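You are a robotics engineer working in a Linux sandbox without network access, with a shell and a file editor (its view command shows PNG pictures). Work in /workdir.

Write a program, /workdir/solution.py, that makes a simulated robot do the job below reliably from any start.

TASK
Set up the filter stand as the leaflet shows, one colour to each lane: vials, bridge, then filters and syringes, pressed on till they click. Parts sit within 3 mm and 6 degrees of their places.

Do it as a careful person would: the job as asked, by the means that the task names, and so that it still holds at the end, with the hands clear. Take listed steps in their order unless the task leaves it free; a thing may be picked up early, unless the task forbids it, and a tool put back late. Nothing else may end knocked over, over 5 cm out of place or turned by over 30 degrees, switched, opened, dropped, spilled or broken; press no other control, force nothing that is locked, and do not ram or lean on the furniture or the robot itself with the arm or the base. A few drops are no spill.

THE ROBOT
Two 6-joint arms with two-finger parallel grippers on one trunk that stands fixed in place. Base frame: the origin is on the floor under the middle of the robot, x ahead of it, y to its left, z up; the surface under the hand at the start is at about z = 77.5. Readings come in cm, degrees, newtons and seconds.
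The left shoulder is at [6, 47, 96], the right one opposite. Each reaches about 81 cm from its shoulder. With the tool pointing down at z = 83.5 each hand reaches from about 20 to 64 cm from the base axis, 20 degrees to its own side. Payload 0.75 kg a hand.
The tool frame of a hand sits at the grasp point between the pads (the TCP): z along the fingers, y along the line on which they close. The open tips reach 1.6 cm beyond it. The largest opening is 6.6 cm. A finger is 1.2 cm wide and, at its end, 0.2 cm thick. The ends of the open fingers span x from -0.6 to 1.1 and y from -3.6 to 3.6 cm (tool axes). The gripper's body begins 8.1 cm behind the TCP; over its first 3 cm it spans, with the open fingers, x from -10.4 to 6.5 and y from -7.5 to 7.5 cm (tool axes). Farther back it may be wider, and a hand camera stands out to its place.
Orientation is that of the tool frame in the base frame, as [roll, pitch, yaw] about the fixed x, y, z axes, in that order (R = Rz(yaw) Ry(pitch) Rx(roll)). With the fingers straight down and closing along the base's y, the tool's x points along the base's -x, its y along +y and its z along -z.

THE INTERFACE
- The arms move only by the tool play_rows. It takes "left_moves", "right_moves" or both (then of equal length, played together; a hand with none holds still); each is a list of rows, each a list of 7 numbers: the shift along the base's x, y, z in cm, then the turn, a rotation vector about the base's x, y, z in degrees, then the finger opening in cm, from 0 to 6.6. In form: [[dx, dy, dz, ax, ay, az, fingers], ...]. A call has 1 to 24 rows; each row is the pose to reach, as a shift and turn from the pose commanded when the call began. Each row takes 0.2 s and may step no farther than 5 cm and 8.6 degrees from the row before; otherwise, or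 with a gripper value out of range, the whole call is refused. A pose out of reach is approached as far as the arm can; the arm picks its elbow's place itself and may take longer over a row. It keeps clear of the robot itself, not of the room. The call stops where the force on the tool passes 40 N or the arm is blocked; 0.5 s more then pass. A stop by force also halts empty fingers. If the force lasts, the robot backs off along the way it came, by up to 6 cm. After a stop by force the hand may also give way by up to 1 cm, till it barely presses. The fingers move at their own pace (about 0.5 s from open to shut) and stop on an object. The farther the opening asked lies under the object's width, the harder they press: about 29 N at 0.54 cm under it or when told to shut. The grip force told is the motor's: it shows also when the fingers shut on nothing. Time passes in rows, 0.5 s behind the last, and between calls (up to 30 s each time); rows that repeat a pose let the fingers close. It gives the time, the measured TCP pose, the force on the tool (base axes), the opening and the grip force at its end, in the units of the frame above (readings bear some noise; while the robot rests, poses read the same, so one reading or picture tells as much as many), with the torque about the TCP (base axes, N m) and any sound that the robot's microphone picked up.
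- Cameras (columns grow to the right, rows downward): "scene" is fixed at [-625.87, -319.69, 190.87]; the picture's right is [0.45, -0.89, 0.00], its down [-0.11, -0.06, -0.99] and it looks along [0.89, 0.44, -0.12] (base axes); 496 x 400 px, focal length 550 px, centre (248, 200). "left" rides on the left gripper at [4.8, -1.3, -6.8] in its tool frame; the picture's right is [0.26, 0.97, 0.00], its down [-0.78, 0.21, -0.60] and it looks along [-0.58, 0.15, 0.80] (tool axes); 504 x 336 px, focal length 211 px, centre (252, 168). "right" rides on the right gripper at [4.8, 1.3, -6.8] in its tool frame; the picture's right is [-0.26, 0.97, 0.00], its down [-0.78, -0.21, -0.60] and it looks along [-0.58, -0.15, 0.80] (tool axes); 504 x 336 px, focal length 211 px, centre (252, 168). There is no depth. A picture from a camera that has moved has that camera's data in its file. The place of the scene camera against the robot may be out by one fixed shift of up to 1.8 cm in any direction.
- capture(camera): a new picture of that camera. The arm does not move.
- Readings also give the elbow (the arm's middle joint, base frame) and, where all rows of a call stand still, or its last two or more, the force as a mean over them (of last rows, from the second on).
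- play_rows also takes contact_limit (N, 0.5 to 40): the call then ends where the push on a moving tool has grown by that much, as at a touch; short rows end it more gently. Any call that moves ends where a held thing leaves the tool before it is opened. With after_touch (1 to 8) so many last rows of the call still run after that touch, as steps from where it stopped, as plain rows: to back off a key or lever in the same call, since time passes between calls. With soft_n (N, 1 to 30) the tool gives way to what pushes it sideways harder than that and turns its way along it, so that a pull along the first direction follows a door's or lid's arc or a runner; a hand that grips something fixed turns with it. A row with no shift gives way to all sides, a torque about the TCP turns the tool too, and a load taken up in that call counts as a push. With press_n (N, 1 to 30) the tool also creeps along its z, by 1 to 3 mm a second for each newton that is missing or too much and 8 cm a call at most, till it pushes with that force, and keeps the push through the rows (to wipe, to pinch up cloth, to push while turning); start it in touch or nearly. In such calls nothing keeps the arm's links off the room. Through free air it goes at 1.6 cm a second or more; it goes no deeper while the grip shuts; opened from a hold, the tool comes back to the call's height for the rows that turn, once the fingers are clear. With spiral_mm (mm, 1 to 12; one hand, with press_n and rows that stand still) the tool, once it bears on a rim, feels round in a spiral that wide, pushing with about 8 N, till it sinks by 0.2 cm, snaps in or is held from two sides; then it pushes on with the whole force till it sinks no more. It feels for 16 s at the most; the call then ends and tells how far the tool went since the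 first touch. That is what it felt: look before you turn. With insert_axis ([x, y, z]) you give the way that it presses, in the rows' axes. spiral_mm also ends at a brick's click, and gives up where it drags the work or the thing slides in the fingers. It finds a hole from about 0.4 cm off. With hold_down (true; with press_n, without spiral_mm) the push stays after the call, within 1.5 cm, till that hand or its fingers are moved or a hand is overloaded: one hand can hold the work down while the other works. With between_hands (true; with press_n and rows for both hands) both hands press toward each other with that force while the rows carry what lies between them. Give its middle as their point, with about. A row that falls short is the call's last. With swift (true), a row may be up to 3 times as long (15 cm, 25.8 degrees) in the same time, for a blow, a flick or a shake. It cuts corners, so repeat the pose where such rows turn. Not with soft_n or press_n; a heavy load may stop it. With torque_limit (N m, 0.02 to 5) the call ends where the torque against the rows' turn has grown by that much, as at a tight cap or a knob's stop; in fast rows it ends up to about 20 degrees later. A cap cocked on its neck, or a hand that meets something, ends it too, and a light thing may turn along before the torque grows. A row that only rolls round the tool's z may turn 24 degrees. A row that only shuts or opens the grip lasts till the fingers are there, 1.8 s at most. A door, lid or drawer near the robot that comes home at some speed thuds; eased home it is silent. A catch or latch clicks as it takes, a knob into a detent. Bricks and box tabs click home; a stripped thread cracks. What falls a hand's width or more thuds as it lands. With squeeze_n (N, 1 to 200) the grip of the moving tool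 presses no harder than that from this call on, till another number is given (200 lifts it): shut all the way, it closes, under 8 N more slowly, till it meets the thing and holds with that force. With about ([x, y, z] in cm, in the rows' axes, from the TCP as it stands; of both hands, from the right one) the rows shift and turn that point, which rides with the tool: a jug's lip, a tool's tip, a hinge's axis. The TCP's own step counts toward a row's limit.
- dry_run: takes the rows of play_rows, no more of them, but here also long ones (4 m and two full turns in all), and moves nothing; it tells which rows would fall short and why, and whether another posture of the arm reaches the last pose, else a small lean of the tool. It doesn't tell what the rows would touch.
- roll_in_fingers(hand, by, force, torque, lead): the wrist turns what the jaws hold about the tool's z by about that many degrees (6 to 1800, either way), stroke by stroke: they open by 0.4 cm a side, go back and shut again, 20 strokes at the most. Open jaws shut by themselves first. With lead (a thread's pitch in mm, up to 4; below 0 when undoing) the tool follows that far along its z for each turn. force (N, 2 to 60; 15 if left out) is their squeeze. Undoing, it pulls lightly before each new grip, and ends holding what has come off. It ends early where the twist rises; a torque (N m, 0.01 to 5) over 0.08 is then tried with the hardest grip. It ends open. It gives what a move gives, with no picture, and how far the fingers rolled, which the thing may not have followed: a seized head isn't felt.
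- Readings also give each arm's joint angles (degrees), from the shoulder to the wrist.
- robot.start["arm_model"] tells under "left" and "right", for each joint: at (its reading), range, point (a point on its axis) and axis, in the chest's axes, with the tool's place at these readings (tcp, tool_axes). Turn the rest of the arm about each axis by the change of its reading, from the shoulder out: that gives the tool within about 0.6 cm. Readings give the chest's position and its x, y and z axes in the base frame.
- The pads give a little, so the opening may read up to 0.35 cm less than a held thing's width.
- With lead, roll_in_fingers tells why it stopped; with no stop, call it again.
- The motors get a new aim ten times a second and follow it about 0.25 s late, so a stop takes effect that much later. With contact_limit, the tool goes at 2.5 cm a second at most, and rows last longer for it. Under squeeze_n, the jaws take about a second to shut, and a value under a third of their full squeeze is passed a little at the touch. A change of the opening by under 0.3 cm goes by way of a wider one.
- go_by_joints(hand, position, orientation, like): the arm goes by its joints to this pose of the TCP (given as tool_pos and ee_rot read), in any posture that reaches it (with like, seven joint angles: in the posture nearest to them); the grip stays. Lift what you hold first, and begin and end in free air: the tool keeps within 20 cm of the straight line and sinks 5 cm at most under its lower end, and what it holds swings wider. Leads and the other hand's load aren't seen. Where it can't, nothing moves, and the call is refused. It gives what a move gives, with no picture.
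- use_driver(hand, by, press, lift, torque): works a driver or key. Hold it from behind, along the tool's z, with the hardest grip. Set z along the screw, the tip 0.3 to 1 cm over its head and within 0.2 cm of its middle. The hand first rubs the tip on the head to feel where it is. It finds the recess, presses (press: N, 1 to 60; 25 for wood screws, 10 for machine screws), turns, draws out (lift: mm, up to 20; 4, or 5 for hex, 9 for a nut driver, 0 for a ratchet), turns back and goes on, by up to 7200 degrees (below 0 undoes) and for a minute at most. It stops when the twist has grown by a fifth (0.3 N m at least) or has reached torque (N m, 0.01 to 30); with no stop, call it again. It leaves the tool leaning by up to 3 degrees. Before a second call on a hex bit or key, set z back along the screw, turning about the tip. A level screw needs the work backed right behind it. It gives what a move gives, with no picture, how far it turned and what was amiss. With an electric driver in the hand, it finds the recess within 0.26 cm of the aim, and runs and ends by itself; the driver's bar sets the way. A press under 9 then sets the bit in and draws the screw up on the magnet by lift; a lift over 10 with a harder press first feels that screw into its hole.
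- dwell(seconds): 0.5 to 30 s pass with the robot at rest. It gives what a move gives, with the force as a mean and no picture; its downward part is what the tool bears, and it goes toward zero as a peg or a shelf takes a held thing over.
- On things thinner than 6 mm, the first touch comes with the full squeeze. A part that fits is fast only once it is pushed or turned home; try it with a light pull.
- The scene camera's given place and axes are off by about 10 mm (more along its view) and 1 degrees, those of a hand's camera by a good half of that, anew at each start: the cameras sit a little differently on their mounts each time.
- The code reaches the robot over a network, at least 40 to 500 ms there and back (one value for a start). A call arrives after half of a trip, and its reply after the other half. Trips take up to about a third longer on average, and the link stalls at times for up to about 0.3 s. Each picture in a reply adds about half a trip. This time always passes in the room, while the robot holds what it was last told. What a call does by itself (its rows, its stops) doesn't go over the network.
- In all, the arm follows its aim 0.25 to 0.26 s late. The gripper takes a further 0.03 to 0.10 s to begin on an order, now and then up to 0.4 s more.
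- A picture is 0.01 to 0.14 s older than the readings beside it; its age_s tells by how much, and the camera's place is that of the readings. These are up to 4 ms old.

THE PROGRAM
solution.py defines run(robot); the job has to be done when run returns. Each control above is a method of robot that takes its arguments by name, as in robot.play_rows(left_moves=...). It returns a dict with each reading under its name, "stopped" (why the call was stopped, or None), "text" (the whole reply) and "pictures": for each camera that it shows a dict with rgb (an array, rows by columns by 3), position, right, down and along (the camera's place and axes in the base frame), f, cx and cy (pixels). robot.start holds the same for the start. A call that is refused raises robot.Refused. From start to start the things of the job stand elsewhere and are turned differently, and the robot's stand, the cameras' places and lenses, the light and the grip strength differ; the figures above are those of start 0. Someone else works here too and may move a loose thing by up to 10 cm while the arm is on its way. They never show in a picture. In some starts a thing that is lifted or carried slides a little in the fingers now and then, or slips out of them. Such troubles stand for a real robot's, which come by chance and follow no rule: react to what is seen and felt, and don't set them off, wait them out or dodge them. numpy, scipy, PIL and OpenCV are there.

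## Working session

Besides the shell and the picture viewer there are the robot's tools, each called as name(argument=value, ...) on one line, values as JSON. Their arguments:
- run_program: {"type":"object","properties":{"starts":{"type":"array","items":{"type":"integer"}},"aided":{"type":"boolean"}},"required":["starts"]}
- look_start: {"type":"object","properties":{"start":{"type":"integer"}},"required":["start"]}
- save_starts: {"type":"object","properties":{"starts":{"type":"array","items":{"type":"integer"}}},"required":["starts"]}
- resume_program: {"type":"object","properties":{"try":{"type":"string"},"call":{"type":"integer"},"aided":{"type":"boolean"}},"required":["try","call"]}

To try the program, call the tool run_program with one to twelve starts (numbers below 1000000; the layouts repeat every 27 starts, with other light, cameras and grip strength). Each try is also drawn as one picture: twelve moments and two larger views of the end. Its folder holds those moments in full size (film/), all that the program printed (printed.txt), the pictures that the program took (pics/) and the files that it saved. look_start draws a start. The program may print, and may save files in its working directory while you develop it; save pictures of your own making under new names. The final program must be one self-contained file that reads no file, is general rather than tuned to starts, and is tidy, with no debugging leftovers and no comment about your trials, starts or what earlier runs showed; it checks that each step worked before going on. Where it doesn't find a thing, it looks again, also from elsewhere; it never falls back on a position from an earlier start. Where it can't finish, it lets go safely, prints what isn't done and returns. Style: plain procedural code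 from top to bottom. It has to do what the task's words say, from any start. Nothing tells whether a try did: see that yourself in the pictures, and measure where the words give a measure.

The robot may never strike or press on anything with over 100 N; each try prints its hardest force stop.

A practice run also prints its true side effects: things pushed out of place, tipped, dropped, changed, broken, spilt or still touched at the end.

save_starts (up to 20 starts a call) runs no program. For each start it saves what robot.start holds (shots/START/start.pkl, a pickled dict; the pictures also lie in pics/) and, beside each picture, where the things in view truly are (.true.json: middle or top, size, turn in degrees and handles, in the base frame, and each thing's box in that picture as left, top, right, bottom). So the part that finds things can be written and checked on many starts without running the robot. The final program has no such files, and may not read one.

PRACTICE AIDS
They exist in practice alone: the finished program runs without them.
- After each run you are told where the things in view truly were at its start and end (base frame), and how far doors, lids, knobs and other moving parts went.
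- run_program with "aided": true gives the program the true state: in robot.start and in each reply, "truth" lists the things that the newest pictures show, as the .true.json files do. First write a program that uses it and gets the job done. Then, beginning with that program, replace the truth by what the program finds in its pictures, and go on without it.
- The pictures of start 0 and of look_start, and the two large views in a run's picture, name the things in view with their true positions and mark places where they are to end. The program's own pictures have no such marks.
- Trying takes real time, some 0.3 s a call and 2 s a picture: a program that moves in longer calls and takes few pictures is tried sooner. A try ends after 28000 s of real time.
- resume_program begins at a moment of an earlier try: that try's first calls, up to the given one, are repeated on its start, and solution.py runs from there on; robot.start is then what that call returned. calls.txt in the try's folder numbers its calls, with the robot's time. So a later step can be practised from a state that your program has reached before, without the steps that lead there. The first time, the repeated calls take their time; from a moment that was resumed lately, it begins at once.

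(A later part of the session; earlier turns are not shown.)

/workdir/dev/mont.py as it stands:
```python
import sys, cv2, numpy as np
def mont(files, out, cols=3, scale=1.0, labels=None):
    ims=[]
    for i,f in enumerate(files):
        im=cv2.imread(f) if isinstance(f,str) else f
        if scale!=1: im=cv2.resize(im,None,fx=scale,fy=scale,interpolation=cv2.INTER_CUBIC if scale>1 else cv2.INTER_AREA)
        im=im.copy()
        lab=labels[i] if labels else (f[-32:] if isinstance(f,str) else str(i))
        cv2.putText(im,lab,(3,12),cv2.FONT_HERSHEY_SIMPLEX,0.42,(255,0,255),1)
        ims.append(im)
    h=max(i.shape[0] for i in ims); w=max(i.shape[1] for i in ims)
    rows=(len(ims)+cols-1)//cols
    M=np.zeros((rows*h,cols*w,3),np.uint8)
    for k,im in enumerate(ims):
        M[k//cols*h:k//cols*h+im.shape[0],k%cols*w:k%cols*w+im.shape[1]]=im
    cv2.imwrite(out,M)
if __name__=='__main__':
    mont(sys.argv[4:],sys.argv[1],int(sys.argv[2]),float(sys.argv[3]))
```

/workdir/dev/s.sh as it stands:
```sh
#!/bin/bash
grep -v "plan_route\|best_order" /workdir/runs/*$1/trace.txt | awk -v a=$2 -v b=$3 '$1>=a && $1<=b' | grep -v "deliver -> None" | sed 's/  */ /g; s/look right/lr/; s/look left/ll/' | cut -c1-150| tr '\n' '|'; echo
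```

```bash
cd /workdir && cat dev/an.py; cat dev/a3.py; cat dev/tail.py; grep -n "" runs/062_start328/calls.txt | sed -n '160,178p;296,336p' | cut -c1-220
```

```text
exec(open('/workdir/dev/lib.py').read())
def restore(L,i):
    begin(L[0][2])
    for j in range(i,-1,-1):
        if 'belief' in L[j][2]:
            T,A,C=L[j][2]['belief'][:3]
            for n,(on,pose) in T.items(): THINGS[n].update(on=on,pose=pose)
            for h in A: ARMS[h].update(pickle.loads(pickle.dumps(A[h])))
            COV[:]=C; return j
def tr(r,name):
    k=THINGS[name]['kind']; p=r['state'][name][0] if name in r.get('state',{}) else where(name)[0]
    c=[x for x in r.get('truth',[]) if TN.get(x['name'])==k]
    return min(c,key=lambda x:norm(p-np.r_[x['centre'][:2],x['foot_top_z'][0]])) if c else None
if __name__=='__main__' and len(sys.argv)>2 and sys.argv[0].endswith('an.py'):
    L=loadlog(sys.argv[1])
    for span_ in sys.argv[2:]:
      a,b=map(int,span_.split('-')); lastq={}
      for i in range(a,b+1):
        n,kw,r=L[i]; restore(L,i)
        if n=='capture': print(i,'capture'); continue
        h='left' if 'left_moves' in kw or kw.get('hand')=='left' else 'right'
        q=joints(h,*read_pose(r,h)); s='%d %s %2d dq %s F %s op %.2f'%(i,h[0],len(kw.get(h+'_moves',[])),q-lastq.get(h,q),np.round(r[h+'_wrist_force']),r[h+'_opening']); lastq[h]=q
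        for name,p in r['state'].items():
            if THINGS[seat(name)[0]]['pose'] is None: continue
            g=seat_pose(seat(name)); s+=' | est %s tilt %.1f'%(p[0]-g[0],np.degrees(np.arccos(min(1,p[1][2,2]))))
            x=tr(r,name); st=[y for y in r.get('truth',[]) if y['name']=='filter stand']; st=st or [y for y in alltruth(L[:i]) if y['name']=='filter stand'][-1:]
            if x and st:
                c=THINGS[name]['colour']; gx=np.array(st[0]['centre'][:2])+rz(bearing(where('stand')[1][:,0]))[:2,0]*(LANES[c] if c is not None else 0)
                z0={'vial':.65,'bridge':7.1,'filter':9.95,'syringe':12.08}[THINGS[name]['kind']]+TABLE
                s+=' true %s t%s'%(np.r_[x['centre'][:2]-gx,x['foot_top_z'][0]-z0],x['tilt'])
        print(s.replace('[ ','[').replace('  ',' ').replace('  ',' '),r.get('heard') or '')
def commands(L):
    cmd={h:read_pose(L[0][2],h) for h in ARMS}; out={}
    for i,(n,kw,r) in enumerate(L):
        if n=='go_by_joints': cmd[kw['hand']]=(np.array(kw['position']),Rot.from_euler('xyz',kw['orientation'],degrees=True).as_matrix())
        if n=='play_rows':
            for h in ARMS:
                if h+'_moves' in kw:
                    w=np.array(kw[h+'_moves'][-1]); cmd[h]=(cmd[h][0]+w[:3],turn(w[3:6])@cmd[h][1]); out[i]=(h,joints(h,*cmd[h]),joints(h,*read_pose(r,h)),len(kw[h+'_moves']))
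    return out
def scatter(x,y,c=None,label='',xl=None,yl=None,w=400,hh=300):
    im=np.full((hh,w,3),255,np.uint8); xl=xl or (min(x),max(x)); yl=yl or (min(y),max(y))
    X=lambda a,b:(int(35+(a-xl[0])/(xl[1]-xl[0])*(w-45)),int(hh-20-(b-yl[0])/(yl[1]-yl[0])*(hh-40)))
    for lim,ax in((xl,0),(yl,1)):
        st=min([s for s in(.01,.02,.05,.1,.2,.5,1,2,5,10,20,50) if (lim[1]-lim[0])/s<9])
        for v in np.arange(np.ceil(lim[0]/st)*st,lim[1],st):
            a,b=(X(v,yl[0]),X(v,yl[1])) if ax==0 else (X(xl[0],v),X(xl[1],v)); cv2.line(im,a,b,(150,)*3 if abs(v)<1e-9 else (225,)*3); cv2.putText(im,'%g'%round(v,3),(a[0]-10,a[1]+14) if ax==0 else (2,a[1]+4),0,.35,(0,0,0))
    c=np.zeros(len(x)) if c is None else np.array(c,float); C=cv2.applyColorMap((255*(c-c.min())/(np.ptp(c)+1e-9)).astype(np.uint8),cv2.COLORMAP_JET)[:,0]
    for a,b,k in zip(x,y,C): cv2.circle(im,X(a,b),2,k.tolist(),-1)
    cv2.putText(im,label,(40,14),0,.45,(0,0,0)); return im
exec(open('/workdir/dev/an.py').read())
ims=[];lab=[]
for spec in sys.argv[3:]:
  run,calls=spec.split(':'); L=loadlog(run)
  for i in map(int,calls.split(',')):
    while L[i][0]!='capture': i+=1
    restore(L,i); h=L[i][1]['camera']; pic=picture(h,L[i][2]['pictures'][h]); ARMS[h]['q']=pic['q']
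    ims.append(overlay(pic,2 if float(sys.argv[2])>1 else 1)); lab.append(run.split('start')[-1]+':'+str(i))
mont(ims,'/workdir/view/a.png',int(sys.argv[1]),float(sys.argv[2])/(2 if float(sys.argv[2])>1 else 1),lab)


# ---- dev only
import pickle, time, traceback, copy
np.set_printoptions(precision=2, suppress=True, linewidth=200)
LOG, TRACE = [], []
def say(*a): TRACE.append('%3d %s' % (len(LOG) - 1, ' '.join(str(v) for v in a)))
class Spy:
    def __init__(s, r): s.r = r; s.start = r.start; s.Refused = r.Refused; LOG.append(('start', {}, dict(r.start)))
    def __getattr__(s, name):
        def f(**kw):
            if len(LOG) > 1500: raise RuntimeError('too many calls')
            try: r = getattr(s.r, name)(**kw)
            except s.r.Refused as e: say('REFUSED', name, e); raise
            LOG.append((name, kw, dict(r)))
            if name != 'capture':
                old = {h: dict(a) for h, a in ARMS.items()}; n0 = len(SOUNDS); note(r); del SOUNDS[n0:]
                LOG[-1][2]['state'] = {n: where(n) for n in known() if root(n) in ARMS}
                for h in ARMS: ARMS[h].update(old[h])
            if r.get('stopped') or r.get('heard') or 'out of reach' in r['text']: say('   !!', name, r.get('stopped'), r.get('heard'), 'REACH' * ('out of reach' in r['text']))
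            return r
        return f
def _traced(fname):
    g = globals()[fname]
    def f(*a, **k):
        t = time.process_time(); say(' ' * _traced.d + fname, *[v for v in a if isinstance(v, (str, float, int))]); _traced.d += 1
        try: r = g(*a, **k)
        finally: _traced.d -= 1
        n = len(TRACE)
        if fname in ('look', 'survey'):
            LOG[-1][2]['belief'] = copy.deepcopy(({n: (t['on'], t['pose']) for n, t in THINGS.items()}, {h: {k: v for k, v in a.items() if k != 'picture'} for h, a in ARMS.items()}, COV.copy(), BARE.copy()))
        out = ''.join(sorted(''.join(w[0] for w in n.split()) + ' ' for n in r)) if isinstance(r, set) else ' '.join(''.join(w[0] for w in n.split()) + '!' * (not v) for n, v in r.items() if v is not None) if isinstance(r, dict) else '' if fname == 'survey' else [v for v in r if isinstance(v, (str, float, int))] if isinstance(r, tuple) else r
        if TRACE[-1].split()[1] == fname and '->' not in TRACE[-1]: TRACE[-1] += ' -> %s' % (out,)
        else: say(' ' * _traced.d + fname, '->', out)
        return r
    globals()[fname] = f
_traced.d = 0
for _f in 'survey look take fit_part deliver lower set_down snap_in put_away search press_again lay_down'.split():
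    if _f in globals() and _f != 'put': _traced(_f)
_travel = travel
def travel(h, pose):
    r = _travel(h, pose)
    if not r: say('   travel FAILED', h, pose[0])
    return r
_take = take
def take(h, name, twist, hold):
    g = applied(where(name), twist, hold['pose']); say('  plan', h, name, 'at', where(name)[0], 'tilt %.0f az %.0f' % (np.degrees(np.arccos(-g[1][2, 2])), bearing(np.cross(g[1][:, 1], UP))))
    return _take(h, name, twist, hold)
_put = put
def put(name, on, pose, sigma):
    if on is None and 'belief' in str([k for r in LOG[:40] for k in r[2]]): say('   put', name, pose[0], 'was', where(name)[0] if THINGS[name]['pose'] is not None else None)
    _put(name, on, pose, sigma)
_run = run
def run(robot):
    try: _run(Spy(robot))
    except Exception: traceback.print_exc(); TRACE.append(traceback.format_exc())
    finally:
        pickle.dump(LOG, open('log.pkl', 'wb')); open('trace.txt', 'w').write('\n'.join(TRACE) + '\n')
        print('calls', len(LOG), 'cpu %.0f' % time.process_time(), 'heard', [r.get('heard') for n, k, r in LOG if r.get('heard')])
160:160 287.6 s play_rows
161:161 292.4 s play_rows
162:162 292.7 s capture
163:163 295.0 s play_rows
164:164 296.7 s play_rows
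165:165 297.0 s capture
166:166 298.8 s play_rows
167:167 300.2 s play_rows
168:168 301.7 s play_rows
169:169 303.1 s play_rows
170:170 304.6 s play_rows
171:171 306.2 s play_rows
172:172 307.7 s play_rows
173:173 309.1 s play_rows
174:174 310.6 s play_rows
175:175 313.4 s play_rows
176:176 315.1 s play_rows
177:177 317.4 s play_rows
178:178 317.6 s capture
296:296 541.8 s play_rows
297:297 543.7 s play_rows
298:298 544.0 s capture
299:299 545.8 s play_rows
300:300 546.2 s capture
301:301 548.0 s play_rows
302:302 549.4 s play_rows
303:303 550.8 s play_rows
304:304 552.3 s play_rows
305:305 553.8 s play_rows
306:306 555.2 s play_rows
307:307 556.6 s play_rows
308:308 558.1 s play_rows
309:309 559.5 s play_rows
310:310 561.0 s play_rows
311:311 562.5 s play_rows
312:312 563.9 s play_rows
313:313 565.4 s play_rows
314:314 566.9 s play_rows
315:315 568.3 s play_rows
316:316 570.1 s play_rows
317:317 571.8 s play_rows
318:318 572.1 s capture
319:319 574.4 s play_rows
320:320 574.8 s capture
321:321 577.0 s play_rows
322:322 577.3 s capture
323:323 579.8 s play_rows
324:324 581.7 s play_rows
325:325 582.1 s capture
326:326 584.0 s play_rows
327:327 585.4 s play_rows
328:328 586.9 s play_rows
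329:329 588.4 s play_rows
330:330 589.8 s play_rows
331:331 591.2 s play_rows
332:332 592.7 s play_rows
333:333 594.1 s play_rows
334:334 595.6 s play_rows
335:335 598.2 s play_rows
336:336 599.9 s play_rows
```

View /workdir/runs/062_start328/film.png

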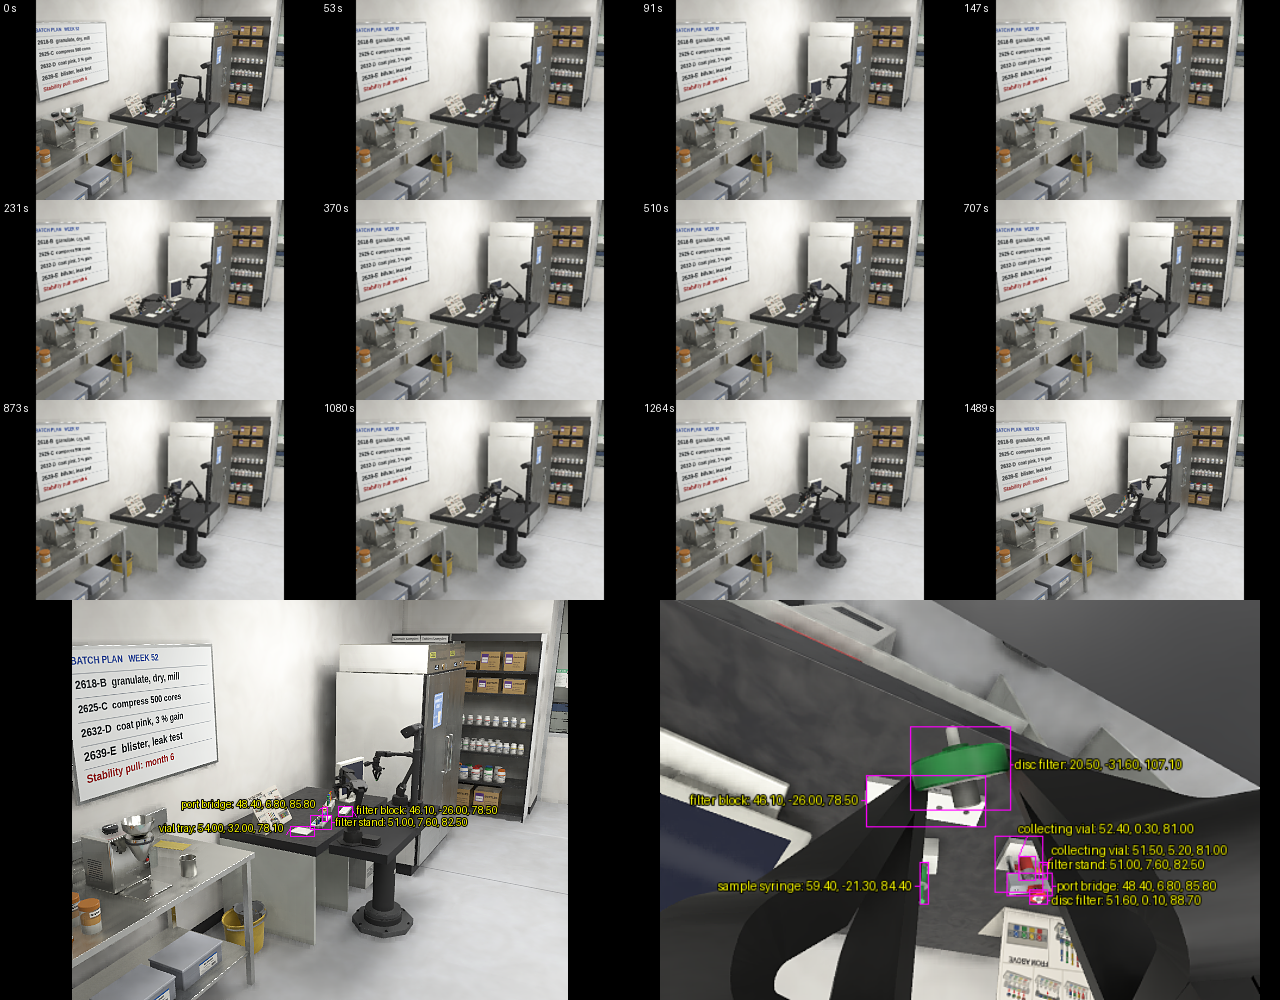

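```bash
cd /workdir && python3 dev/an.py 062_start328 298-335; python3 dev/a3.py 3 0.85 062_start328:297,299,317,319,321,324
```

```text
298 capture
299 r 3 dq [0. 0. 0. 0. 0. 0.] F [5. 6. -5.] op 3.13 | est [0.31 -0.07 1.29] tilt 1.0 
300 capture
301 r 3 dq [0.25 -0.22 1.46 0.84 -0.8 -0.97] F [14. 14. -1.] op 3.13 | est [-0.15 -0. 0.69] tilt 0.7 
302 r 3 dq [-0.06 0.13 -0.45 -0.8 0.39 0.72] F [-6. -6. -5.] op 3.13 | est [-0. -0.11 0.72] tilt 0.7 
303 r 3 dq [0.13 -0.11 -0.14 0.05 -0.05 0.19] F [-5. -6. -4.] op 3.13 | est [-0.09 0.05 0.98] tilt 0.8 
304 r 3 dq [-0.21 0.08 -1.2 -0.08 0.7 -0.28] F [8. 7. -1.] op 3.13 | est [0.2 0.07 1.65] tilt 1.4 
305 r 3 dq [0.26 -0.21 1.22 0.25 -0.79 -0.24] F [13. 13. 0.] op 3.13 | est [-0.12 0.12 1.16] tilt 1.2 
306 r 3 dq [-0.07 0.09 -0.42 -0.11 0.49 0.38] F [-7. -8. 1.] op 3.13 | est [-0.1 0.09 1.27] tilt 0.9 
307 r 3 dq [-0.07 -0.03 0.2 0.11 -0.41 -0.16] F [8. 10. -1.] op 3.13 | est [0.04 0.06 1.25] tilt 1.1 
308 r 3 dq [-0. 0. -0.03 -0.04 0. -0.03] F [-9. -9. 1.] op 3.13 | est [0.05 0.05 1.26] tilt 1.2 
309 r 3 dq [0.01 0.05 -0.01 0.02 -0.05 -0.02] F [-3. -2. 3.] op 3.13 | est [0.05 0.06 1.21] tilt 1.2 
310 r 3 dq [-0.05 0.6 -0.24 0.12 0.29 0.01] F [-12. -12. 1.] op 3.13 | est [-0. 0.01 0.58] tilt 0.6 
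311 r 3 dq [0.01 0.26 0.05 0.02 -0.1 0.03] F [-10. -10. 1.] op 3.13 | est [-0.03 -0. 0.23] tilt 0.3 
312 r 3 dq [-0.01 0.26 -0.35 0.08 0.15 -0.05] F [-17. -18. -0.] op 3.13 | est [-0.02 0.05 0.15] tilt 0.3 
313 r 3 dq [-0.02 -0.02 0.12 0.14 -0.18 -0.21] F [-0. -2. 4.] op 3.13 | est [0.01 0.05 0.14] tilt 0.4 
314 r 3 dq [0. 0.19 -0.5 -0.48 0.52 0.44] F [-16. -17. 2.] op 3.13 | est [0.02 0.02 0.13] tilt 0.3 
315 r 3 dq [0. -0.04 0.14 -0.11 -0.29 0.07] F [-0. -1. 5.] op 3.13 | est [0.08 0.01 0.13] tilt 0.4 
316 r 5 dq [-0.03 -0.05 -2.17 -1.33 2.81 1.67] F [ 0. 0. -10.] op 3.13 | est [-0.02 -0.03 1.12] tilt 0.6 snap
317 r 4 dq [0.09 -1.51 1.35 0.21 -1.09 -0.25] F [22. 23. -3.] op 3.13 | est [-0.01 0.02 2.26] tilt 0.8 
318 capture
319 r 5 dq [ 1.8 -10.93 20.93 4.82 -9.12 -5.72] F [16. 18. -5.] op 3.13 | est [-3.9 -1.75 2.1 ] tilt 0.6 
320 capture
321 r 5 dq [-4.11 -4.97 2.72 3.61 2.89 -5.07] F [14. 14. -3.] op 3.13 | est [-1.61 -5.03 5.71] tilt 1.6 pop
322 capture
323 r 6 dq [ 2.37 15.82 -24.44 -8.76 6.69 11.06] F [-18. -19. -2.] op 3.13 | est [0.04 0.16 2.86] tilt 1.3 
324 r 5 dq [-0.02 0.77 1.33 1.1 -1.66 -1.55] F [4. 5. 4.] op 3.13 | est [0.04 0.15 1.33] tilt 1.1 
325 capture
326 r 3 dq [-0.21 0.11 -0.11 -0.01 0.15 0.2 ] F [4. 5. -0.] op 3.13 | est [0.21 -0.02 1.26] tilt 0.9 
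327 r 3 dq [0.27 -0.02 0.42 -0.35 -0.24 0.32] F [4. 3. -0.] op 3.13 | est [-0.04 0.06 0.98] tilt 0.7 
328 r 3 dq [0.02 -0.04 0.56 0.23 -0.39 -0.44] F [2. 2. 3.] op 3.13 | est [-0.1 0.02 0.7 ] tilt 0.8 
329 r 3 dq [-0.06 0.27 0.01 0.04 0.45 -0.12] F [-17. -18. 0.] op 3.13 | est [-0.2 -0.1 0.25] tilt 0.6 
330 r 3 dq [-0. -0.01 0.02 0.01 -0.14 0.06] F [3. 3. 4.] op 3.13 | est [-0.17 -0.09 0.27] tilt 0.5 
331 r 3 dq [-0.02 0.12 0. 0.29 -0.26 -0.26] F [1. 1. 4.] op 3.13 | est [-0.12 -0.05 0.21] tilt 0.4 
332 r 3 dq [0.04 0.46 0.07 -0.03 0.01 0.08] F [-15. -15. 1.] op 3.13 | est [-0.23 -0.09 -0.44] tilt 0.6 
333 r 3 dq [-0.03 0.06 0.06 0.42 -0.2 -0.37] F [3. 5. 4.] op 3.13 | est [-0.22 -0.04 -0.48] tilt 0.4 
334 r 3 dq [-0.01 0.36 -0.17 -1.05 0.2 1.14] F [-14. -14. 1.] op 3.13 | est [-0.13 -0.24 -0.95] tilt 1.0 
335 r 8 dq [-0.14 -1.12 -3.38 -1.32 3.03 1.94] F [2. 3. -6.] op 3.13 | est [0.17 0.01 2.28] tilt 0.4 
```

View /workdir/view/a.png

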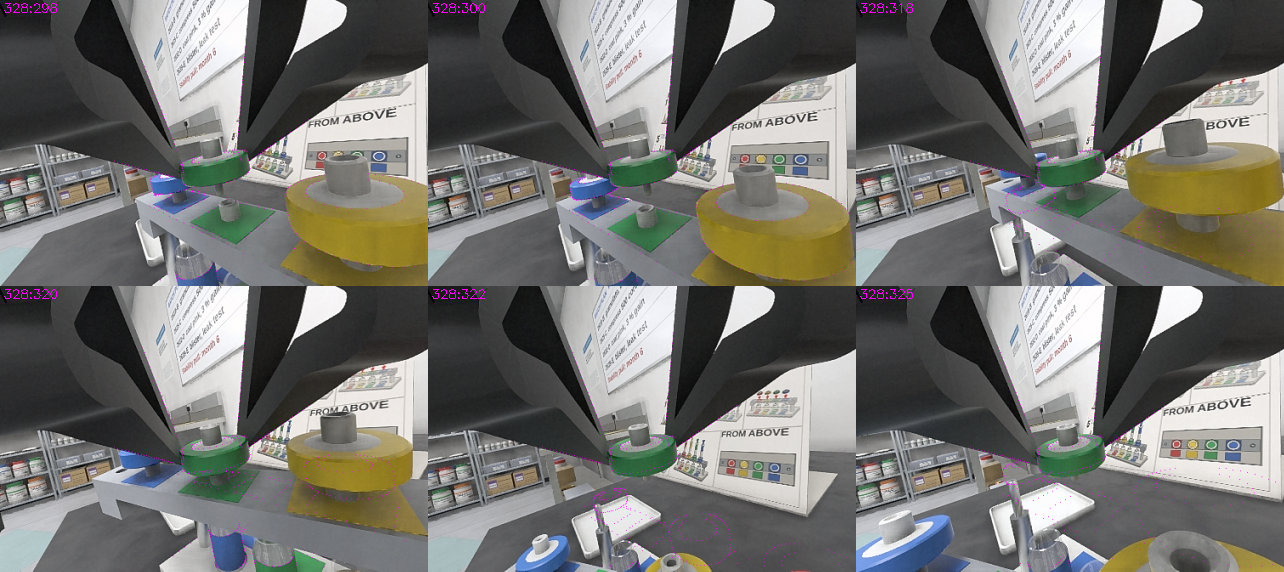

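```bash
cd /workdir && cat dev/lib.py | head -40; cat dev/nm.sh; for r in runs/05[05]_* runs/06[012]_*; do grep -H "snap_in -> False" $r/trace.txt | cut -c1-70; done; echo; dev/s.sh 062_start323 380 520
```

```text
import sys,glob,pickle,time,os
import numpy as np
sys.path.insert(0,'/workdir/dev')
from mont import mont
for f in sorted(glob.glob('/workdir/src/*.py')): exec(compile(open(f).read(),f,'exec'))
np.set_printoptions(precision=2, suppress=True, linewidth=220)
TN={'filter stand':'stand','port bridge':'bridge','collecting vial':'vial','disc filter':'filter','sample syringe':'syringe','filter block':'filter block','syringe block':'syringe block'}
def loadlog(pre): return pickle.load(open(sorted(glob.glob('/workdir/runs/'+pre+'*'))[0]+'/log.pkl','rb'))
def alltruth(L):
    T={}
    for n,kw,r in L:
        for x in r.get('truth',[]): T[x['name'],round(x['centre'][0]/1.5),round(x['centre'][1]/1.5)]=x
    return list(T.values())
def overlay(pic,s=2,names=None):
    im=cv2.resize(cv2.cvtColor((255*(pic['img'].clip(0,255)/255.)**.8).astype(np.uint8),cv2.COLOR_RGB2BGR),None,fx=s,fy=s,interpolation=cv2.INTER_CUBIC)
    items=[(finger_outline(pic.get('op',ARMS[pic['hand']]['opening'])),invert(ARMS[pic['hand']]['camera']))]
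    for name in names or [n for n in known() if n!='monitor']:
        rel=relation(pic,name)[0]; items.append((viewer(pic,name)(rel),rel))
    for E,rel in items:
        for p in project(E[0]@rel[1].T+rel[0],pic['lens']):
            if np.abs(p).max()<2000: cv2.circle(im,(int((p[0]+.5)*s),int((p[1]+.5)*s)),1 if s>1 else 0,(255,0,255),-1)
    return cv2.rotate(im,cv2.ROTATE_180)
#!/bin/bash
for d in /workdir/runs/$1*; do echo -n "${d##*start}: "; grep -E "> False|FAILED|put_away|search |press_again|lay_down|pop|thud|stopped|REACH|REFUSED|Traceback" $d/trace.txt | grep -v "snap_in -> False\|set_down -> False\|-> None" | sed 's/  */ /g; s/!! play_rows None//' | cut -c1-60 | head -${2:-14} | tr '\n' '|'; echo; done
runs/050_start275/trace.txt:309   snap_in -> False
runs/050_start279/trace.txt:380   snap_in -> False
runs/050_start279/trace.txt:436   snap_in -> False
runs/055_start288/trace.txt:318   snap_in -> False
runs/055_start288/trace.txt:334   snap_in -> False
runs/055_start288/trace.txt:351   snap_in -> False
runs/055_start288/trace.txt:465   snap_in -> False
runs/055_start291/trace.txt:303   snap_in -> False
runs/055_start291/trace.txt:319   snap_in -> False
runs/055_start291/trace.txt:334   snap_in -> False
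runs/055_start291/trace.txt:443   snap_in -> False
runs/055_start292/trace.txt:262   snap_in -> False
runs/060_start296/trace.txt:463   snap_in -> False
runs/060_start296/trace.txt:480   snap_in -> False
runs/060_start296/trace.txt:499   snap_in -> False
runs/061_start312/trace.txt:391   snap_in -> False
runs/062_start325/trace.txt:386   snap_in -> False
runs/062_start328/trace.txt:315   snap_in -> False
runs/062_start328/trace.txt:334   snap_in -> False
runs/062_start328/trace.txt:416   snap_in -> False
runs/062_start328/trace.txt:444   snap_in -> False
runs/062_start328/trace.txt:471   snap_in -> False
runs/062_start328/trace.txt:527   snap_in -> False
runs/062_start328/trace.txt:559   snap_in -> False
runs/062_start328/trace.txt:585   snap_in -> False
runs/062_start328/trace.txt:612   snap_in -> False
runs/062_start328/trace.txt:638   snap_in -> False
runs/062_start328/trace.txt:663   snap_in -> False
runs/062_start328/trace.txt:689   snap_in -> False
runs/062_start328/trace.txt:719   snap_in -> False
runs/062_start328/trace.txt:749   snap_in -> False
runs/062_start328/trace.txt:778   snap_in -> False
runs/062_start376/trace.txt:368   snap_in -> False
runs/062_start376/trace.txt:419   snap_in -> False

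381 ll yellow syringe -> ys sb|385 take -> True|385 fit_part left yellow syringe|388 ll stand -> b rf yf gf rs ys gs bs sb|391 ll yellow syringe -> rf rs ys gs sb|392 snap_in left yellow syringe 0.67|392 lower left yellow syringe 1.27|399 !! play_rows None snap |399 lower -> True|399 snap_in -> True|400 !! play_rows None pop, pop |401 fit_part -> True|401 ll yellow syringe -> b rf yf rs ys gs bs fb sb|402 press_again yellow filter|403 ll stand -> b rf yf gf rs ys gs bs sb|405 ll yellow filter -> b rf yf gf bf rs ys bs|407 ll yellow filter -> b rf yf gf rs ys|412 !! play_rows None pop |414 !! play_rows None snap |418 press_again -> None|418 press_again yellow filter|419 ll stand -> b rf yf gf rs ys gs bs sb|421 ll yellow filter -> b rf yf gf bf rs ys bs|423 ll yellow filter -> b rf yf gf rs ys|432 press_again -> None|432 press_again yellow syringe|433 ll stand -> rs ys gs bs|435 ll yellow syringe -> rf yf rs ys gs bs sb|437 ll yellow syringe -> rf rs ys gs sb|440 !! play_rows None pop |446 press_again -> None|446 press_again yellow filter|447 ll stand -> b rf yf gf rs ys gs bs sb|449 ll yellow filter -> b rf yf gf bf rs ys bs|451 ll yellow filter -> b rf yf gf rs ys|457 !! play_rows None snap |461 press_again -> None|461 press_again red filter -> None|461 press_again yellow filter|462 ll stand -> b rf yf gf rs ys gs bs sb|464 ll yellow filter -> b rf yf gf bf rs ys bs|466 ll yellow filter -> b rf yf gf rs ys|478 press_again -> None|478 press_again green filter|479 ll stand -> b rf yf gf bf rs ys gs bs fb sb|481 ll green filter -> b rv rf yf gf bf ys gs sb|483 ll green filter -> b rv yv rf yf gf bf gs sb|488 !! play_rows None snap |494 press_again -> None|494 press_again blue filter|497 ll stand -> b rv rf yf gf bf rs gs bs|499 ll blue filter -> b rv yv rf yf gf bf gs bs|501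 ll blue filter -> b rv yv gv rf yf gf bf gs bs|511 press_again -> None|511 press_again red filter -> None|511 press_again yellow filter|514 ll stand -> b rf yf rs ys gs bs sb|516 ll yellow filter -> b rf yf gf bf rs ys bs|518 ll yellow filter -> b rf yf gf rs ys|
```

```bash
cd /workdir && cat src/f_plan.py
```

```text
# ---------------------------------------------------------------- keeping clear of things

OTHER = {'left': 'right', 'right': 'left'}
LENS = np.array(list(itertools.product((-1, 1), repeat=3))) @ ry(-36).T + [5.3, 0, -7.85]
BODY = {h: [box(2.9, 7.5, -11.4, -8.1, -.2), hull(np.r_[LENS, [[2.6, 0, -8], [2.6, 0, -10]]] - [0, 1.4 * SIDE[h], 0]),
            box(4, 2.6, -13.6, -9, -7), box(3.8, 3.8, -23, -11)] for h in SIDE}
BODY_POINTS = {h: np.r_[cloud(BODY[h])[::4], BODY[h][1][3]] for h in SIDE}
LIMB = 5.0
PLINTH = box(21.5, 45, TABLE - 10, TABLE + 5)
MARGINS = np.array([5, 1, 5, 5, 5, 5])
HOME = (21, 31, 108, -40, 4)


def view_pose(h, view):
    x, y, z, az, tilt = view
    return np.array([x, y * SIDE[h], z], float), tool_rot(az * SIDE[h], tilt)


def surroundings(h, skip=None, other=None):
    """What a hand has to keep clear of. The other hand is where it is, or at the pose and opening given."""
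    things = [(where(name), THINGS[name]['kind']) for name in known() if root(name) != h and name != skip]
    pose, opening = other or (jaw(OTHER[h]), ARMS[OTHER[h]]['opening'])
    links = chain(OTHER[h], joints(OTHER[h], *pose))[2]
    limbs = np.concatenate([np.linspace(a, b, 12) for a, b in (links[1:3], links[2:4])])
    points = np.concatenate([placed(CLOUDS[kind], at) for at, kind in things]
                            + [placed(solid[3], pose) for solid in BODY[OTHER[h]] + fingers(opening, 9.6)] + [limbs])
    boxes = [placed_planes(solid[0], at) for at, kind in things for solid in SOLIDS[kind] if len(solid[0]) == 6]
    fars = [placed(CLOUDS[THINGS[name]['kind']], where(name))[:, 0].max() for name in known() if name != 'monitor']
    return dict(points=points, radii=np.r_[np.zeros(len(points) - len(limbs)), np.full(len(limbs), LIMB)],
                boxes=np.array(boxes + [PLINTH[0]]), far=max(fars + [58]), least=.12, costs={})


def outfit(opening, load=None):
    """The fingers, and the thing that they carry, as solids and points in the jaw frame."""
    solids = fingers(opening, 9.6)
    planes = [solid[0] for solid in solids]
    points = [finger_corners(opening, s, back) for s in (-1, 1) for back in (0, 3, 6)]
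    if load is not None:
        pose, kind = THINGS[load]['pose'], THINGS[load]['kind']
        planes += [placed_planes(solid[0], pose) for solid in SOLIDS[kind]]
        points += [placed(CLOUDS[kind][::3], pose)]
    return planes, np.concatenate(points)


def gaps(h, pose, worn, scene):
    """Room left beside the hand and under it (cm). Body and forearm count double, as they are less well known."""
    local = (scene['points'] - pose[0]) @ pose[1]
    near = abs(local + [0, 0, 3]).max(1) < 24
    local, radii = local[near], scene['radii'][near]
    beside = [((local @ planes[:, :3].T + planes[:, 3]).max(1) - radii).min(initial=9)
              for planes in [solid[0] for solid in BODY[h]] + worn[0]]
    elbow, wrist = chain(h, joints(h, *pose))[2][2:4]
    offsets, along = scene['points'] - elbow, wrist - elbow
    offsets = offsets - np.clip(offsets @ along / FORE ** 2, 0, 1)[:, None] * along
    limb = (np.sqrt((offsets ** 2).sum(1)) - scene['radii']).min() - LIMB
    P = placed(np.r_[worn[1], BODY_POINTS[h]], pose)
    under = np.minimum(P[:, 2] - TABLE, (scene['boxes'][..., :3] @ P.T + scene['boxes'][..., 3:]).max(1).min(0))
    body = under[len(worn[1]):].min(), (scene['far'] + 3 + .3 * (P[:, 2] - TABLE) - P[:, 0]).min()
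    return min((min(limb, *beside[:4], *body) - .3) / 2, *beside[4:]), under[:len(worn[1])].min()


def strain(h, pose):
    """How awkward the arm's posture is at a jaw pose; infinite where the pose is out of reach."""
    cal = ARMS[h]['cal']
    true = joints(h, pose[0] - cal[12:15], pose[1])
    q = true - cal[:6] - cal[6:12] * loads(h, true)
    if min(true[2], q[2]) < 20 or q[4] < 15 or (q < LIMITS[:, 0] + MARGINS).any() or (q > LIMITS[:, 1] - MARGINS).any():
        return np.inf
    excess = np.maximum(0, [(q[1] - 60) / 3, (48 - true[2]) / 10, (32 - q[4]) / 10, (q[4] - 105) / 10,
                            (abs(q[5]) - 140) / 15, (abs(q[3]) - 100) / 25])
    return float(excess @ excess + (q[3] / 70) ** 2)


# ---------------------------------------------------------------- choosing holds and ways

# z: height of the grip on the thing; depth: how far behind that the TCP stays; width: what the shut fingers read;
# wide and loose: openings to take it and to let go; up: rise while drawing back; lift: rise till it is free;
# laid: the tilts at which a fallen thing may be laid down again
GRIPS = {
    'vial': dict(z=4.3, depth=.3, width=2.4, wide=4.8, loose=3.7, up=2, lift=3,
                 tilts=(35, 20, 46, 5, 55, 41, 28, 63), laid=(93,)),
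    'bridge': dict(z=2.4, depth=.1, width=3.17, wide=5.2, loose=4.6, up=2, lift=4,
                   tilts=(20, 5, 28, -12, 38, -28, 46, -38), laid=(90, -90)),
    'filter': dict(z=2.0, depth=.6, width=3.16, wide=4.3, loose=4.1, up=2, lift=3,
                   tilts=(25, 36, 12, 45, 51, 57), laid=(35, 60, 141)),
    'syringe': dict(z=5.7, depth=.3, width=1.54, wide=3.6, loose=3.2, up=0, lift=5.5,
                    tilts=(50, 59, 42, 68, 79), laid=(87,)),
}
# Grips on a fallen thing: the cost of fitting it so (infinite if only for moving it), point, turn, depth, width, wide
FALLEN_GRIPS = {
    'vial': [(2, [0, 0, 3.9], EYE, .75, 2.5, 4.6), (np.inf, [0, 0, 1.6], EYE, .75, 2.6, 3.8),
             (np.inf, [0, 0, 2.9], turn([90, 0, 0]), .75, 5.5, 6.6)],
    'bridge': [(30, [x, 0, 3.57], rz(az), 1.0, .85, 2.8) for x in LANES[1:3] for az in (-90, 90)]
    + [(np.inf, [x, 0, .55], rz(az), .75, 2.55, 4.0) for x in (-11.3, 11.3) for az in (-90, 90)]
    + [(np.inf, [x, 0, 2.2], turn([roll, 0, 0]), .8, 1.15, 3.0) for x in (0, -5, 5) for roll in (-90, 90)],
    'filter': [(2, [0, 0, 1.45], EYE, .8, 3.16, 4.3), (np.inf, [0, 0, 2.4], EYE, 1.2, .85, 2.2)],
    'syringe': [(2, [0, 0, 5.9], EYE, 1.0, 1.54, 3.4), (np.inf, [0, 0, 2.5], EYE, 1.0, 1.54, 2.7),
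                (np.inf, [0, 0, 10.5], EYE, 1.1, .9, 2.2)],
}
WORST, DETOUR = 50.0, 9.0
MOST_FAILURES, MOST_BUMPS = 8, 4
FAILURES = []


def failures(name):
    return sum(failure[0] == name for failure in FAILURES)


def make_hold(cost, tilt, point, R, depth, width, wide):
    """A way to hold a thing: the cost of fitting it so, the jaws' pose in its frame, and the openings."""
    R = R @ tool_rot(0, tilt)
    return dict(cost=cost, pose=(point - R @ [.25, 0, depth], R), width=width, wide=wide)


def upright_hold(kind, tilt, cost=0.0, x=0.0, az=0.0):
    grip = GRIPS[kind]
    point = [x, 0, grip['z'] + .07 * max(0, tilt - 63)]
    return make_hold(cost, tilt, point, rz(az), grip['depth'], grip['width'], grip['wide'])


def roomy(kind, holds):
    """Those holds in which the thing touches neither the hand's body nor the open fingers, the best first."""
    def free(hold):
        tips = np.concatenate([finger[3] for finger in fingers(hold['wide'], 6)])
        return (distance(placed(CLOUDS[kind], invert(hold['pose'])), BODY['left'] + BODY['right']) > .6
                and distance(placed(tips, hold['pose']), SOLIDS[kind]) > .03)
    return sorted(filter(free, holds), key=lambda hold: hold['cost'])


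def upright_holds(kind):
    tilts = list(enumerate(GRIPS[kind]['tilts']))
    if kind != 'bridge':
        return [upright_hold(kind, tilt, .4 * k + max(0, tilt - 60) / 4) for k, tilt in tilts]
    return roomy(kind, [upright_hold(kind, tilt, .3 * k + (x / 3.2) ** 2, x, az) for k, tilt in tilts
                        for x in (0, -3, 3, -6, 6, -9.3, 9.3) for az in (0, 180)])


def fallen_holds(kind):
    least, most = min(GRIPS[kind]['tilts']), max(GRIPS[kind]['tilts'])
    return roomy(kind, [make_hold(cost + abs(tilt - np.clip(tilt, least, most)) / 4, tilt, *grip)
                        for cost, *grip in FALLEN_GRIPS[kind] for tilt in range(-175, 180, 10)])


HOLDS = {kind: upright_holds(kind) for kind in GRIPS}
ALL_HOLDS = {kind: HOLDS[kind] + fallen_holds(kind) for kind in GRIPS}
# The freedom in taking or seating a thing, with its cost: round parts may be turned, the bridge may lean a little
TWISTS = {kind: [(0, rz(angle)) for angle in range(-180, 180, 8)] for kind in GRIPS}
TWISTS['bridge'] = [(1.5 * abs(angle), turn([angle, 0, 0])) for angle in (0, -1.5, 1.5, -3, 3)]


def applied(pose, twist, hold):
    return compose((pose[0], pose[1] @ twist), hold)


def best_twist(h, kind, pose, hold, opening, scene):
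    """The cheapest way to come with a hold to a thing at this pose, grip or let go there, and leave: cost, twist."""
    key = kind, opening, np.r_[pose[0], pose[1].ravel(), hold[0], hold[1].ravel()].tobytes()
    if key not in scene['costs']:
        grip, options, best = GRIPS[kind], [], (np.inf, None)
        stops = (0, .5), (0, grip['lift']), (4, grip['up']), (2, grip['up'] / 2)
        for cost, twist in TWISTS[kind]:
            jaws = applied(pose, twist, hold)
            if abs(jaws[1][2, 1]) < .25 and jaws[1][2, 2] < .3 and strain(h, backed(jaws, *stops[0])) < WORST:
                poses = [backed(jaws, *stop) for stop in stops]
                options.append((cost + 100 * jaws[1][2, 1] ** 2 + max(strain(h, at) for at in poses[:3]), twist, poses))
        worn = outfit(opening) if options else None
        for cost, twist, poses in sorted(options, key=lambda option: option[0]):
            least, total = np.full(2, 9.0), cost
            for at in poses:
                if total < best[0]:
                    least = np.minimum(least, gaps(h, at, worn, scene))
                    lack = np.maximum(0, [1.3, .45] - least)
                    total = cost + 8 * lack @ lack if (least > scene['least']).all() else np.inf
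            if total < best[0]:
                best = total, twist
        scene['costs'][key] = best
    return scene['costs'][key]


def plan_carry(name, start, goal, scenes, limit):
    """The best way to carry a thing from one pose to another: cost, hand, twist for taking it, number of the hold."""
    kind, best = THINGS[name]['kind'], (limit, None, None, None)
    for (k, hold), h in itertools.product(enumerate(HOLDS[kind]), ARMS):
        cost = hold['cost'] + 4 * FAILURES.count((name, h, k))
        if cost < best[0]:
            cost += best_twist(h, kind, goal, hold['pose'], GRIPS[kind]['loose'], scenes[h])[0]
        if cost < best[0]:
            here, twist = best_twist(h, kind, start, hold['pose'], hold['wide'], scenes[h])
            if cost + here < best[0]:
                best = cost + here, h, twist, k
    return best


def seat(name):
    """Where a part belongs: what it sits on, its pose on that, and how far under the mouth that lies."""
    kind, colour = THINGS[name]['kind'], THINGS[name]['colour']
    if kind == 'bridge':
        return 'stand', (7.1 * UP, EYE), 3.0
    if kind == 'syringe':
        return COLOURS[colour] + ' filter', (2.13 * UP, EYE), .67
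    if kind == 'filter':
        return 'bridge', (np.array([LANES[colour], 0, 2.85]), EYE), .75
    return 'stand', (np.array([LANES[colour], 0, .65]), EYE), 1.25


def seat_pose(place):
    return compose(where(place[0]), place[1])


def bare_spots(name, tilt=0):
    """Unlike poses at which a part would rest on bare table at this tilt, the handiest first."""
    kind, apart = THINGS[name]['kind'], 7 if name == 'bridge' else 3.9
    taken, middle, spots = clutter(name), (where(name)[0] + where('stand')[0])[:2] / 2, []
    for yaw in range(0, 360, 20) if tilt or kind == 'bridge' else [0]:
        options = []
        for spot in np.argwhere(BARE[::2, ::2]) * 2 + BARE_CORNER:
            pose = lying(kind, spot, yaw, tilt, MIDDLES[kind][0])
            points = placed(CLOUDS[kind][::3], pose)[:, :2]
            cells = (points - BARE_CORNER).round().astype(int)
            if (cells >= 0).all() and (cells < BARE.shape).all() and BARE[tuple(cells.T)].all():
                room = taken.query(points)[0].min()
                options += [(norm(spot - middle) + 60 / room, pose)] if room > 2.5 else []
        while options:
            spots.append(min(options, key=lambda option: option[0]))
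            options = [option for option in options if norm(option[1][0] - spots[-1][1][0]) > apart]
    return [pose for _, pose in sorted(spots, key=lambda spot: spot[0])]


def spare_seats(name):
    """Where a part may wait for another hand or hold: an empty hole of its block, or bare table."""
    kind = THINGS[name]['kind']
    if kind + ' block' not in THINGS:
        return [(None, pose, 0.0) for pose in bare_spots(name)]
    places = [(kind + ' block', (np.array([x, 0, REST[kind]]), EYE), 1.0 if kind == 'filter' else 3.0) for x in SLOTS]
    return [place for place in places if place[0] in known()
            and all(norm(where(other)[0] - seat_pose(place)[0]) > 2 for other in known([kind]) if other != name)]


def plan_route(name):
    """The next carry on a part's best route to its seat: the route's cost, hand, twist, hold, and the seat to go to."""
    kind, start, goal = THINGS[name]['kind'], where(name), seat_pose(seat(name))
    scenes = {h: surroundings(h, name, (view_pose(OTHER[h], HOME), 6.6)) for h in ARMS}
    best = *plan_carry(name, start, goal, scenes, WORST), seat(name)
    if best[0] > DETOUR + 5 and all(plan_carry(name, end, end, scenes, 2 * WORST)[1] for end in (start, goal)):
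        tried = 0
        for place in spare_seats(name):
            second = plan_carry(name, seat_pose(place), goal, scenes, best[0] - DETOUR)
            first = plan_carry(name, start, seat_pose(place), scenes, best[0] - DETOUR - second[0])
            if first[1] and second[1]:
                best = DETOUR + first[0] + second[0], *first[1:], place
            tried += best[1] is not None
            if tried > (60 if kind == 'bridge' else 6):
                break
    return best


def plan_righting(name):
    """As plan_route, for a fallen part. Its route may also lead over handier ways of lying on the table."""
    kind, holds = THINGS[name]['kind'], ALL_HOLDS[THINGS[name]['kind']]
    scenes = {h: surroundings(h, name, (view_pose(OTHER[h], HOME), 6.6)) for h in ARMS}
    first, least = {}, np.array([-.1 - .12 * min(4, failures(name)), -.1])
    for (k, hold), h in itertools.product(enumerate(holds), ARMS):
        tight = dict(scenes[h], least=least, costs={})
        cost, twist = best_twist(h, kind, where(name), hold['pose'], hold['wide'], tight)
        first[h, k] = cost + 4 * FAILURES.count((name, h, k)) + 6 * np.isinf(hold['cost']), twist
    moves = [(h, k) for rank, (h, k) in enumerate(sorted(first, key=lambda move: first[move][0]))
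             if rank < 40 or k < 30 or len(HOLDS[kind]) <= k and holds[k]['cost'] < np.inf]
    places = [seat(name)] + spare_seats(name)[:36 if kind == 'bridge' else 4]
    places += [(None, pose, 0.0) for tilt in GRIPS[kind]['laid'] for pose in bare_spots(name, tilt)[:54]]
    costs = np.array([[best_twist(h, kind, pose, holds[k]['pose'], holds[k]['wide'], scenes[h])[0] for h, k in moves]
                      for pose in map(seat_pose, places)])
    costs[0] += [holds[k]['cost'] for h, k in moves]
    onward = np.r_[0, np.full(len(places) - 1, np.inf)]
    for _ in range(3):
        onward[1:] = DETOUR + (costs[1:] + (costs + onward[:, None]).min(0)).min(1)
    total = costs + onward[:, None] + [first[move][0] for move in moves]
    total[0] += np.inf if kind == 'bridge' else 0
    i, j = np.unravel_index(total.argmin(), total.shape)
    return total[i, j], moves[j][0] if total[i, j] < np.inf else None, first[moves[j]][1], moves[j][1], places[i]


def best_order(names):
    """An order of fitting these parts in which none stands in the way of another."""
    queue, seen = [(0.0, [])], set()
    while len(queue[0][1]) < len(names):
        cost, order = heapq.heappop(queue)
        if frozenset(order) not in seen:
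            seen.add(frozenset(order))
            real = {name: THINGS[name] for name in order}
            THINGS.update({name: dict(THINGS[name], on=seat(name)[0], pose=seat(name)[1]) for name in order})
            for name in set(names) - set(order):
                heapq.heappush(queue, (cost + plan_route(name)[0] - 5, order + [name]))
            THINGS.update(real)
    return queue[0][1]


def room_along(h, stops, worn, scene, ends):
    """By how much a way through these joint readings keeps the room wanted, and the least room on it."""
    path = [q for a, b in zip(stops, stops[1:]) for q in between(h, a, b, 2.5, 8)]
    poses = [true_pose(h, q, ARMS[h]['cal']) for q in stops[:1] + path]
    gone = np.cumsum([max(norm(gap[:3]), norm(gap[3:]) / 6) for gap in map(pose_gap, poses, poses[1:])])
    room = np.array([min(gaps(h, pose, worn, scene)) for pose in poses[1:]])
    leaving, arriving = .7 * ends[0] + .12 * (gone - 4).clip(0), .7 * ends[1] + .12 * (gone[-1] - gone - 4).clip(0)
    wanted = np.minimum(2, np.minimum(leaving, arriving))
    return (room - wanted).min(), room.min() - min(.2, *ends)


def find_way(h, goal):
    """Joint readings at which to stop on a clear way to the goal: lifted by the shoulder, or by way of home."""
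    arm = ARMS[h]
    worn, scene = outfit(max(arm['opening'], arm['grip']), carried(h)), surroundings(h)
    start, home = arm['q'], aim(h, *view_pose(h, HOME), arm['cal'])
    ends = [min(gaps(h, true_pose(h, q, arm['cal']), worn, scene)) for q in (start, goal)]

    def lifted(q, rise):
        reach = norm((chain(h, q)[0] - shoulder(h))[:2])
        return [q - [0, min(35, np.degrees(rise / reach)), 0, 0, 0, 0]] if rise else []
    best = -np.inf, None
    rises = sorted(((a, b) for a in (0, 5, 11, 19) for b in (0, 5, 11, 19)), key=sum)
    for middle in ([], [home]):
        for a, b in rises:
            stops = [start] + lifted(start, a) + middle + lifted(goal, b) + [goal]
            margin, room = room_along(h, stops, worn, scene, ends)
            if margin >= 0:
                return stops
            if room >= 0 and margin > best[0]:
                best = margin, stops
    return best[1] if ends[1] > -.2 else None


def carried(h):
    return next((name for name in known() if THINGS[name]['on'] == h), None)


def travel(h, pose):
    """Takes the jaws to a pose by a clear way. After a bump they rise; after several, no load is moved any more."""
    arm, bumps = ARMS[h], len(BUMPS)
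    if not arm['exact']:
        synchronise(h)
    if np.isinf(strain(h, pose)) or (carried(h) and bumps >= MOST_BUMPS):
        return False
    stops = find_way(h, aim(h, *pose, arm['cal']))
    arrived = stops is not None and follow(h, eased(h, stops))
    if len(BUMPS) > bumps:
        synchronise(h)
        glide(h, backed(jaw(h), 0, 4), .8)
    return arrived


def eased(h, stops):
    path = []
    for a, b in zip(stops, stops[1:]):
        n = 1 + int(np.ceil(1.3 * len(between(h, a, b, 4.5, 8))))
        t = np.arange(1, n + 1) / n
        path += [a + (b - a) * v for v in t - .11 * np.sin(2 * np.pi * t)]
    return path
```

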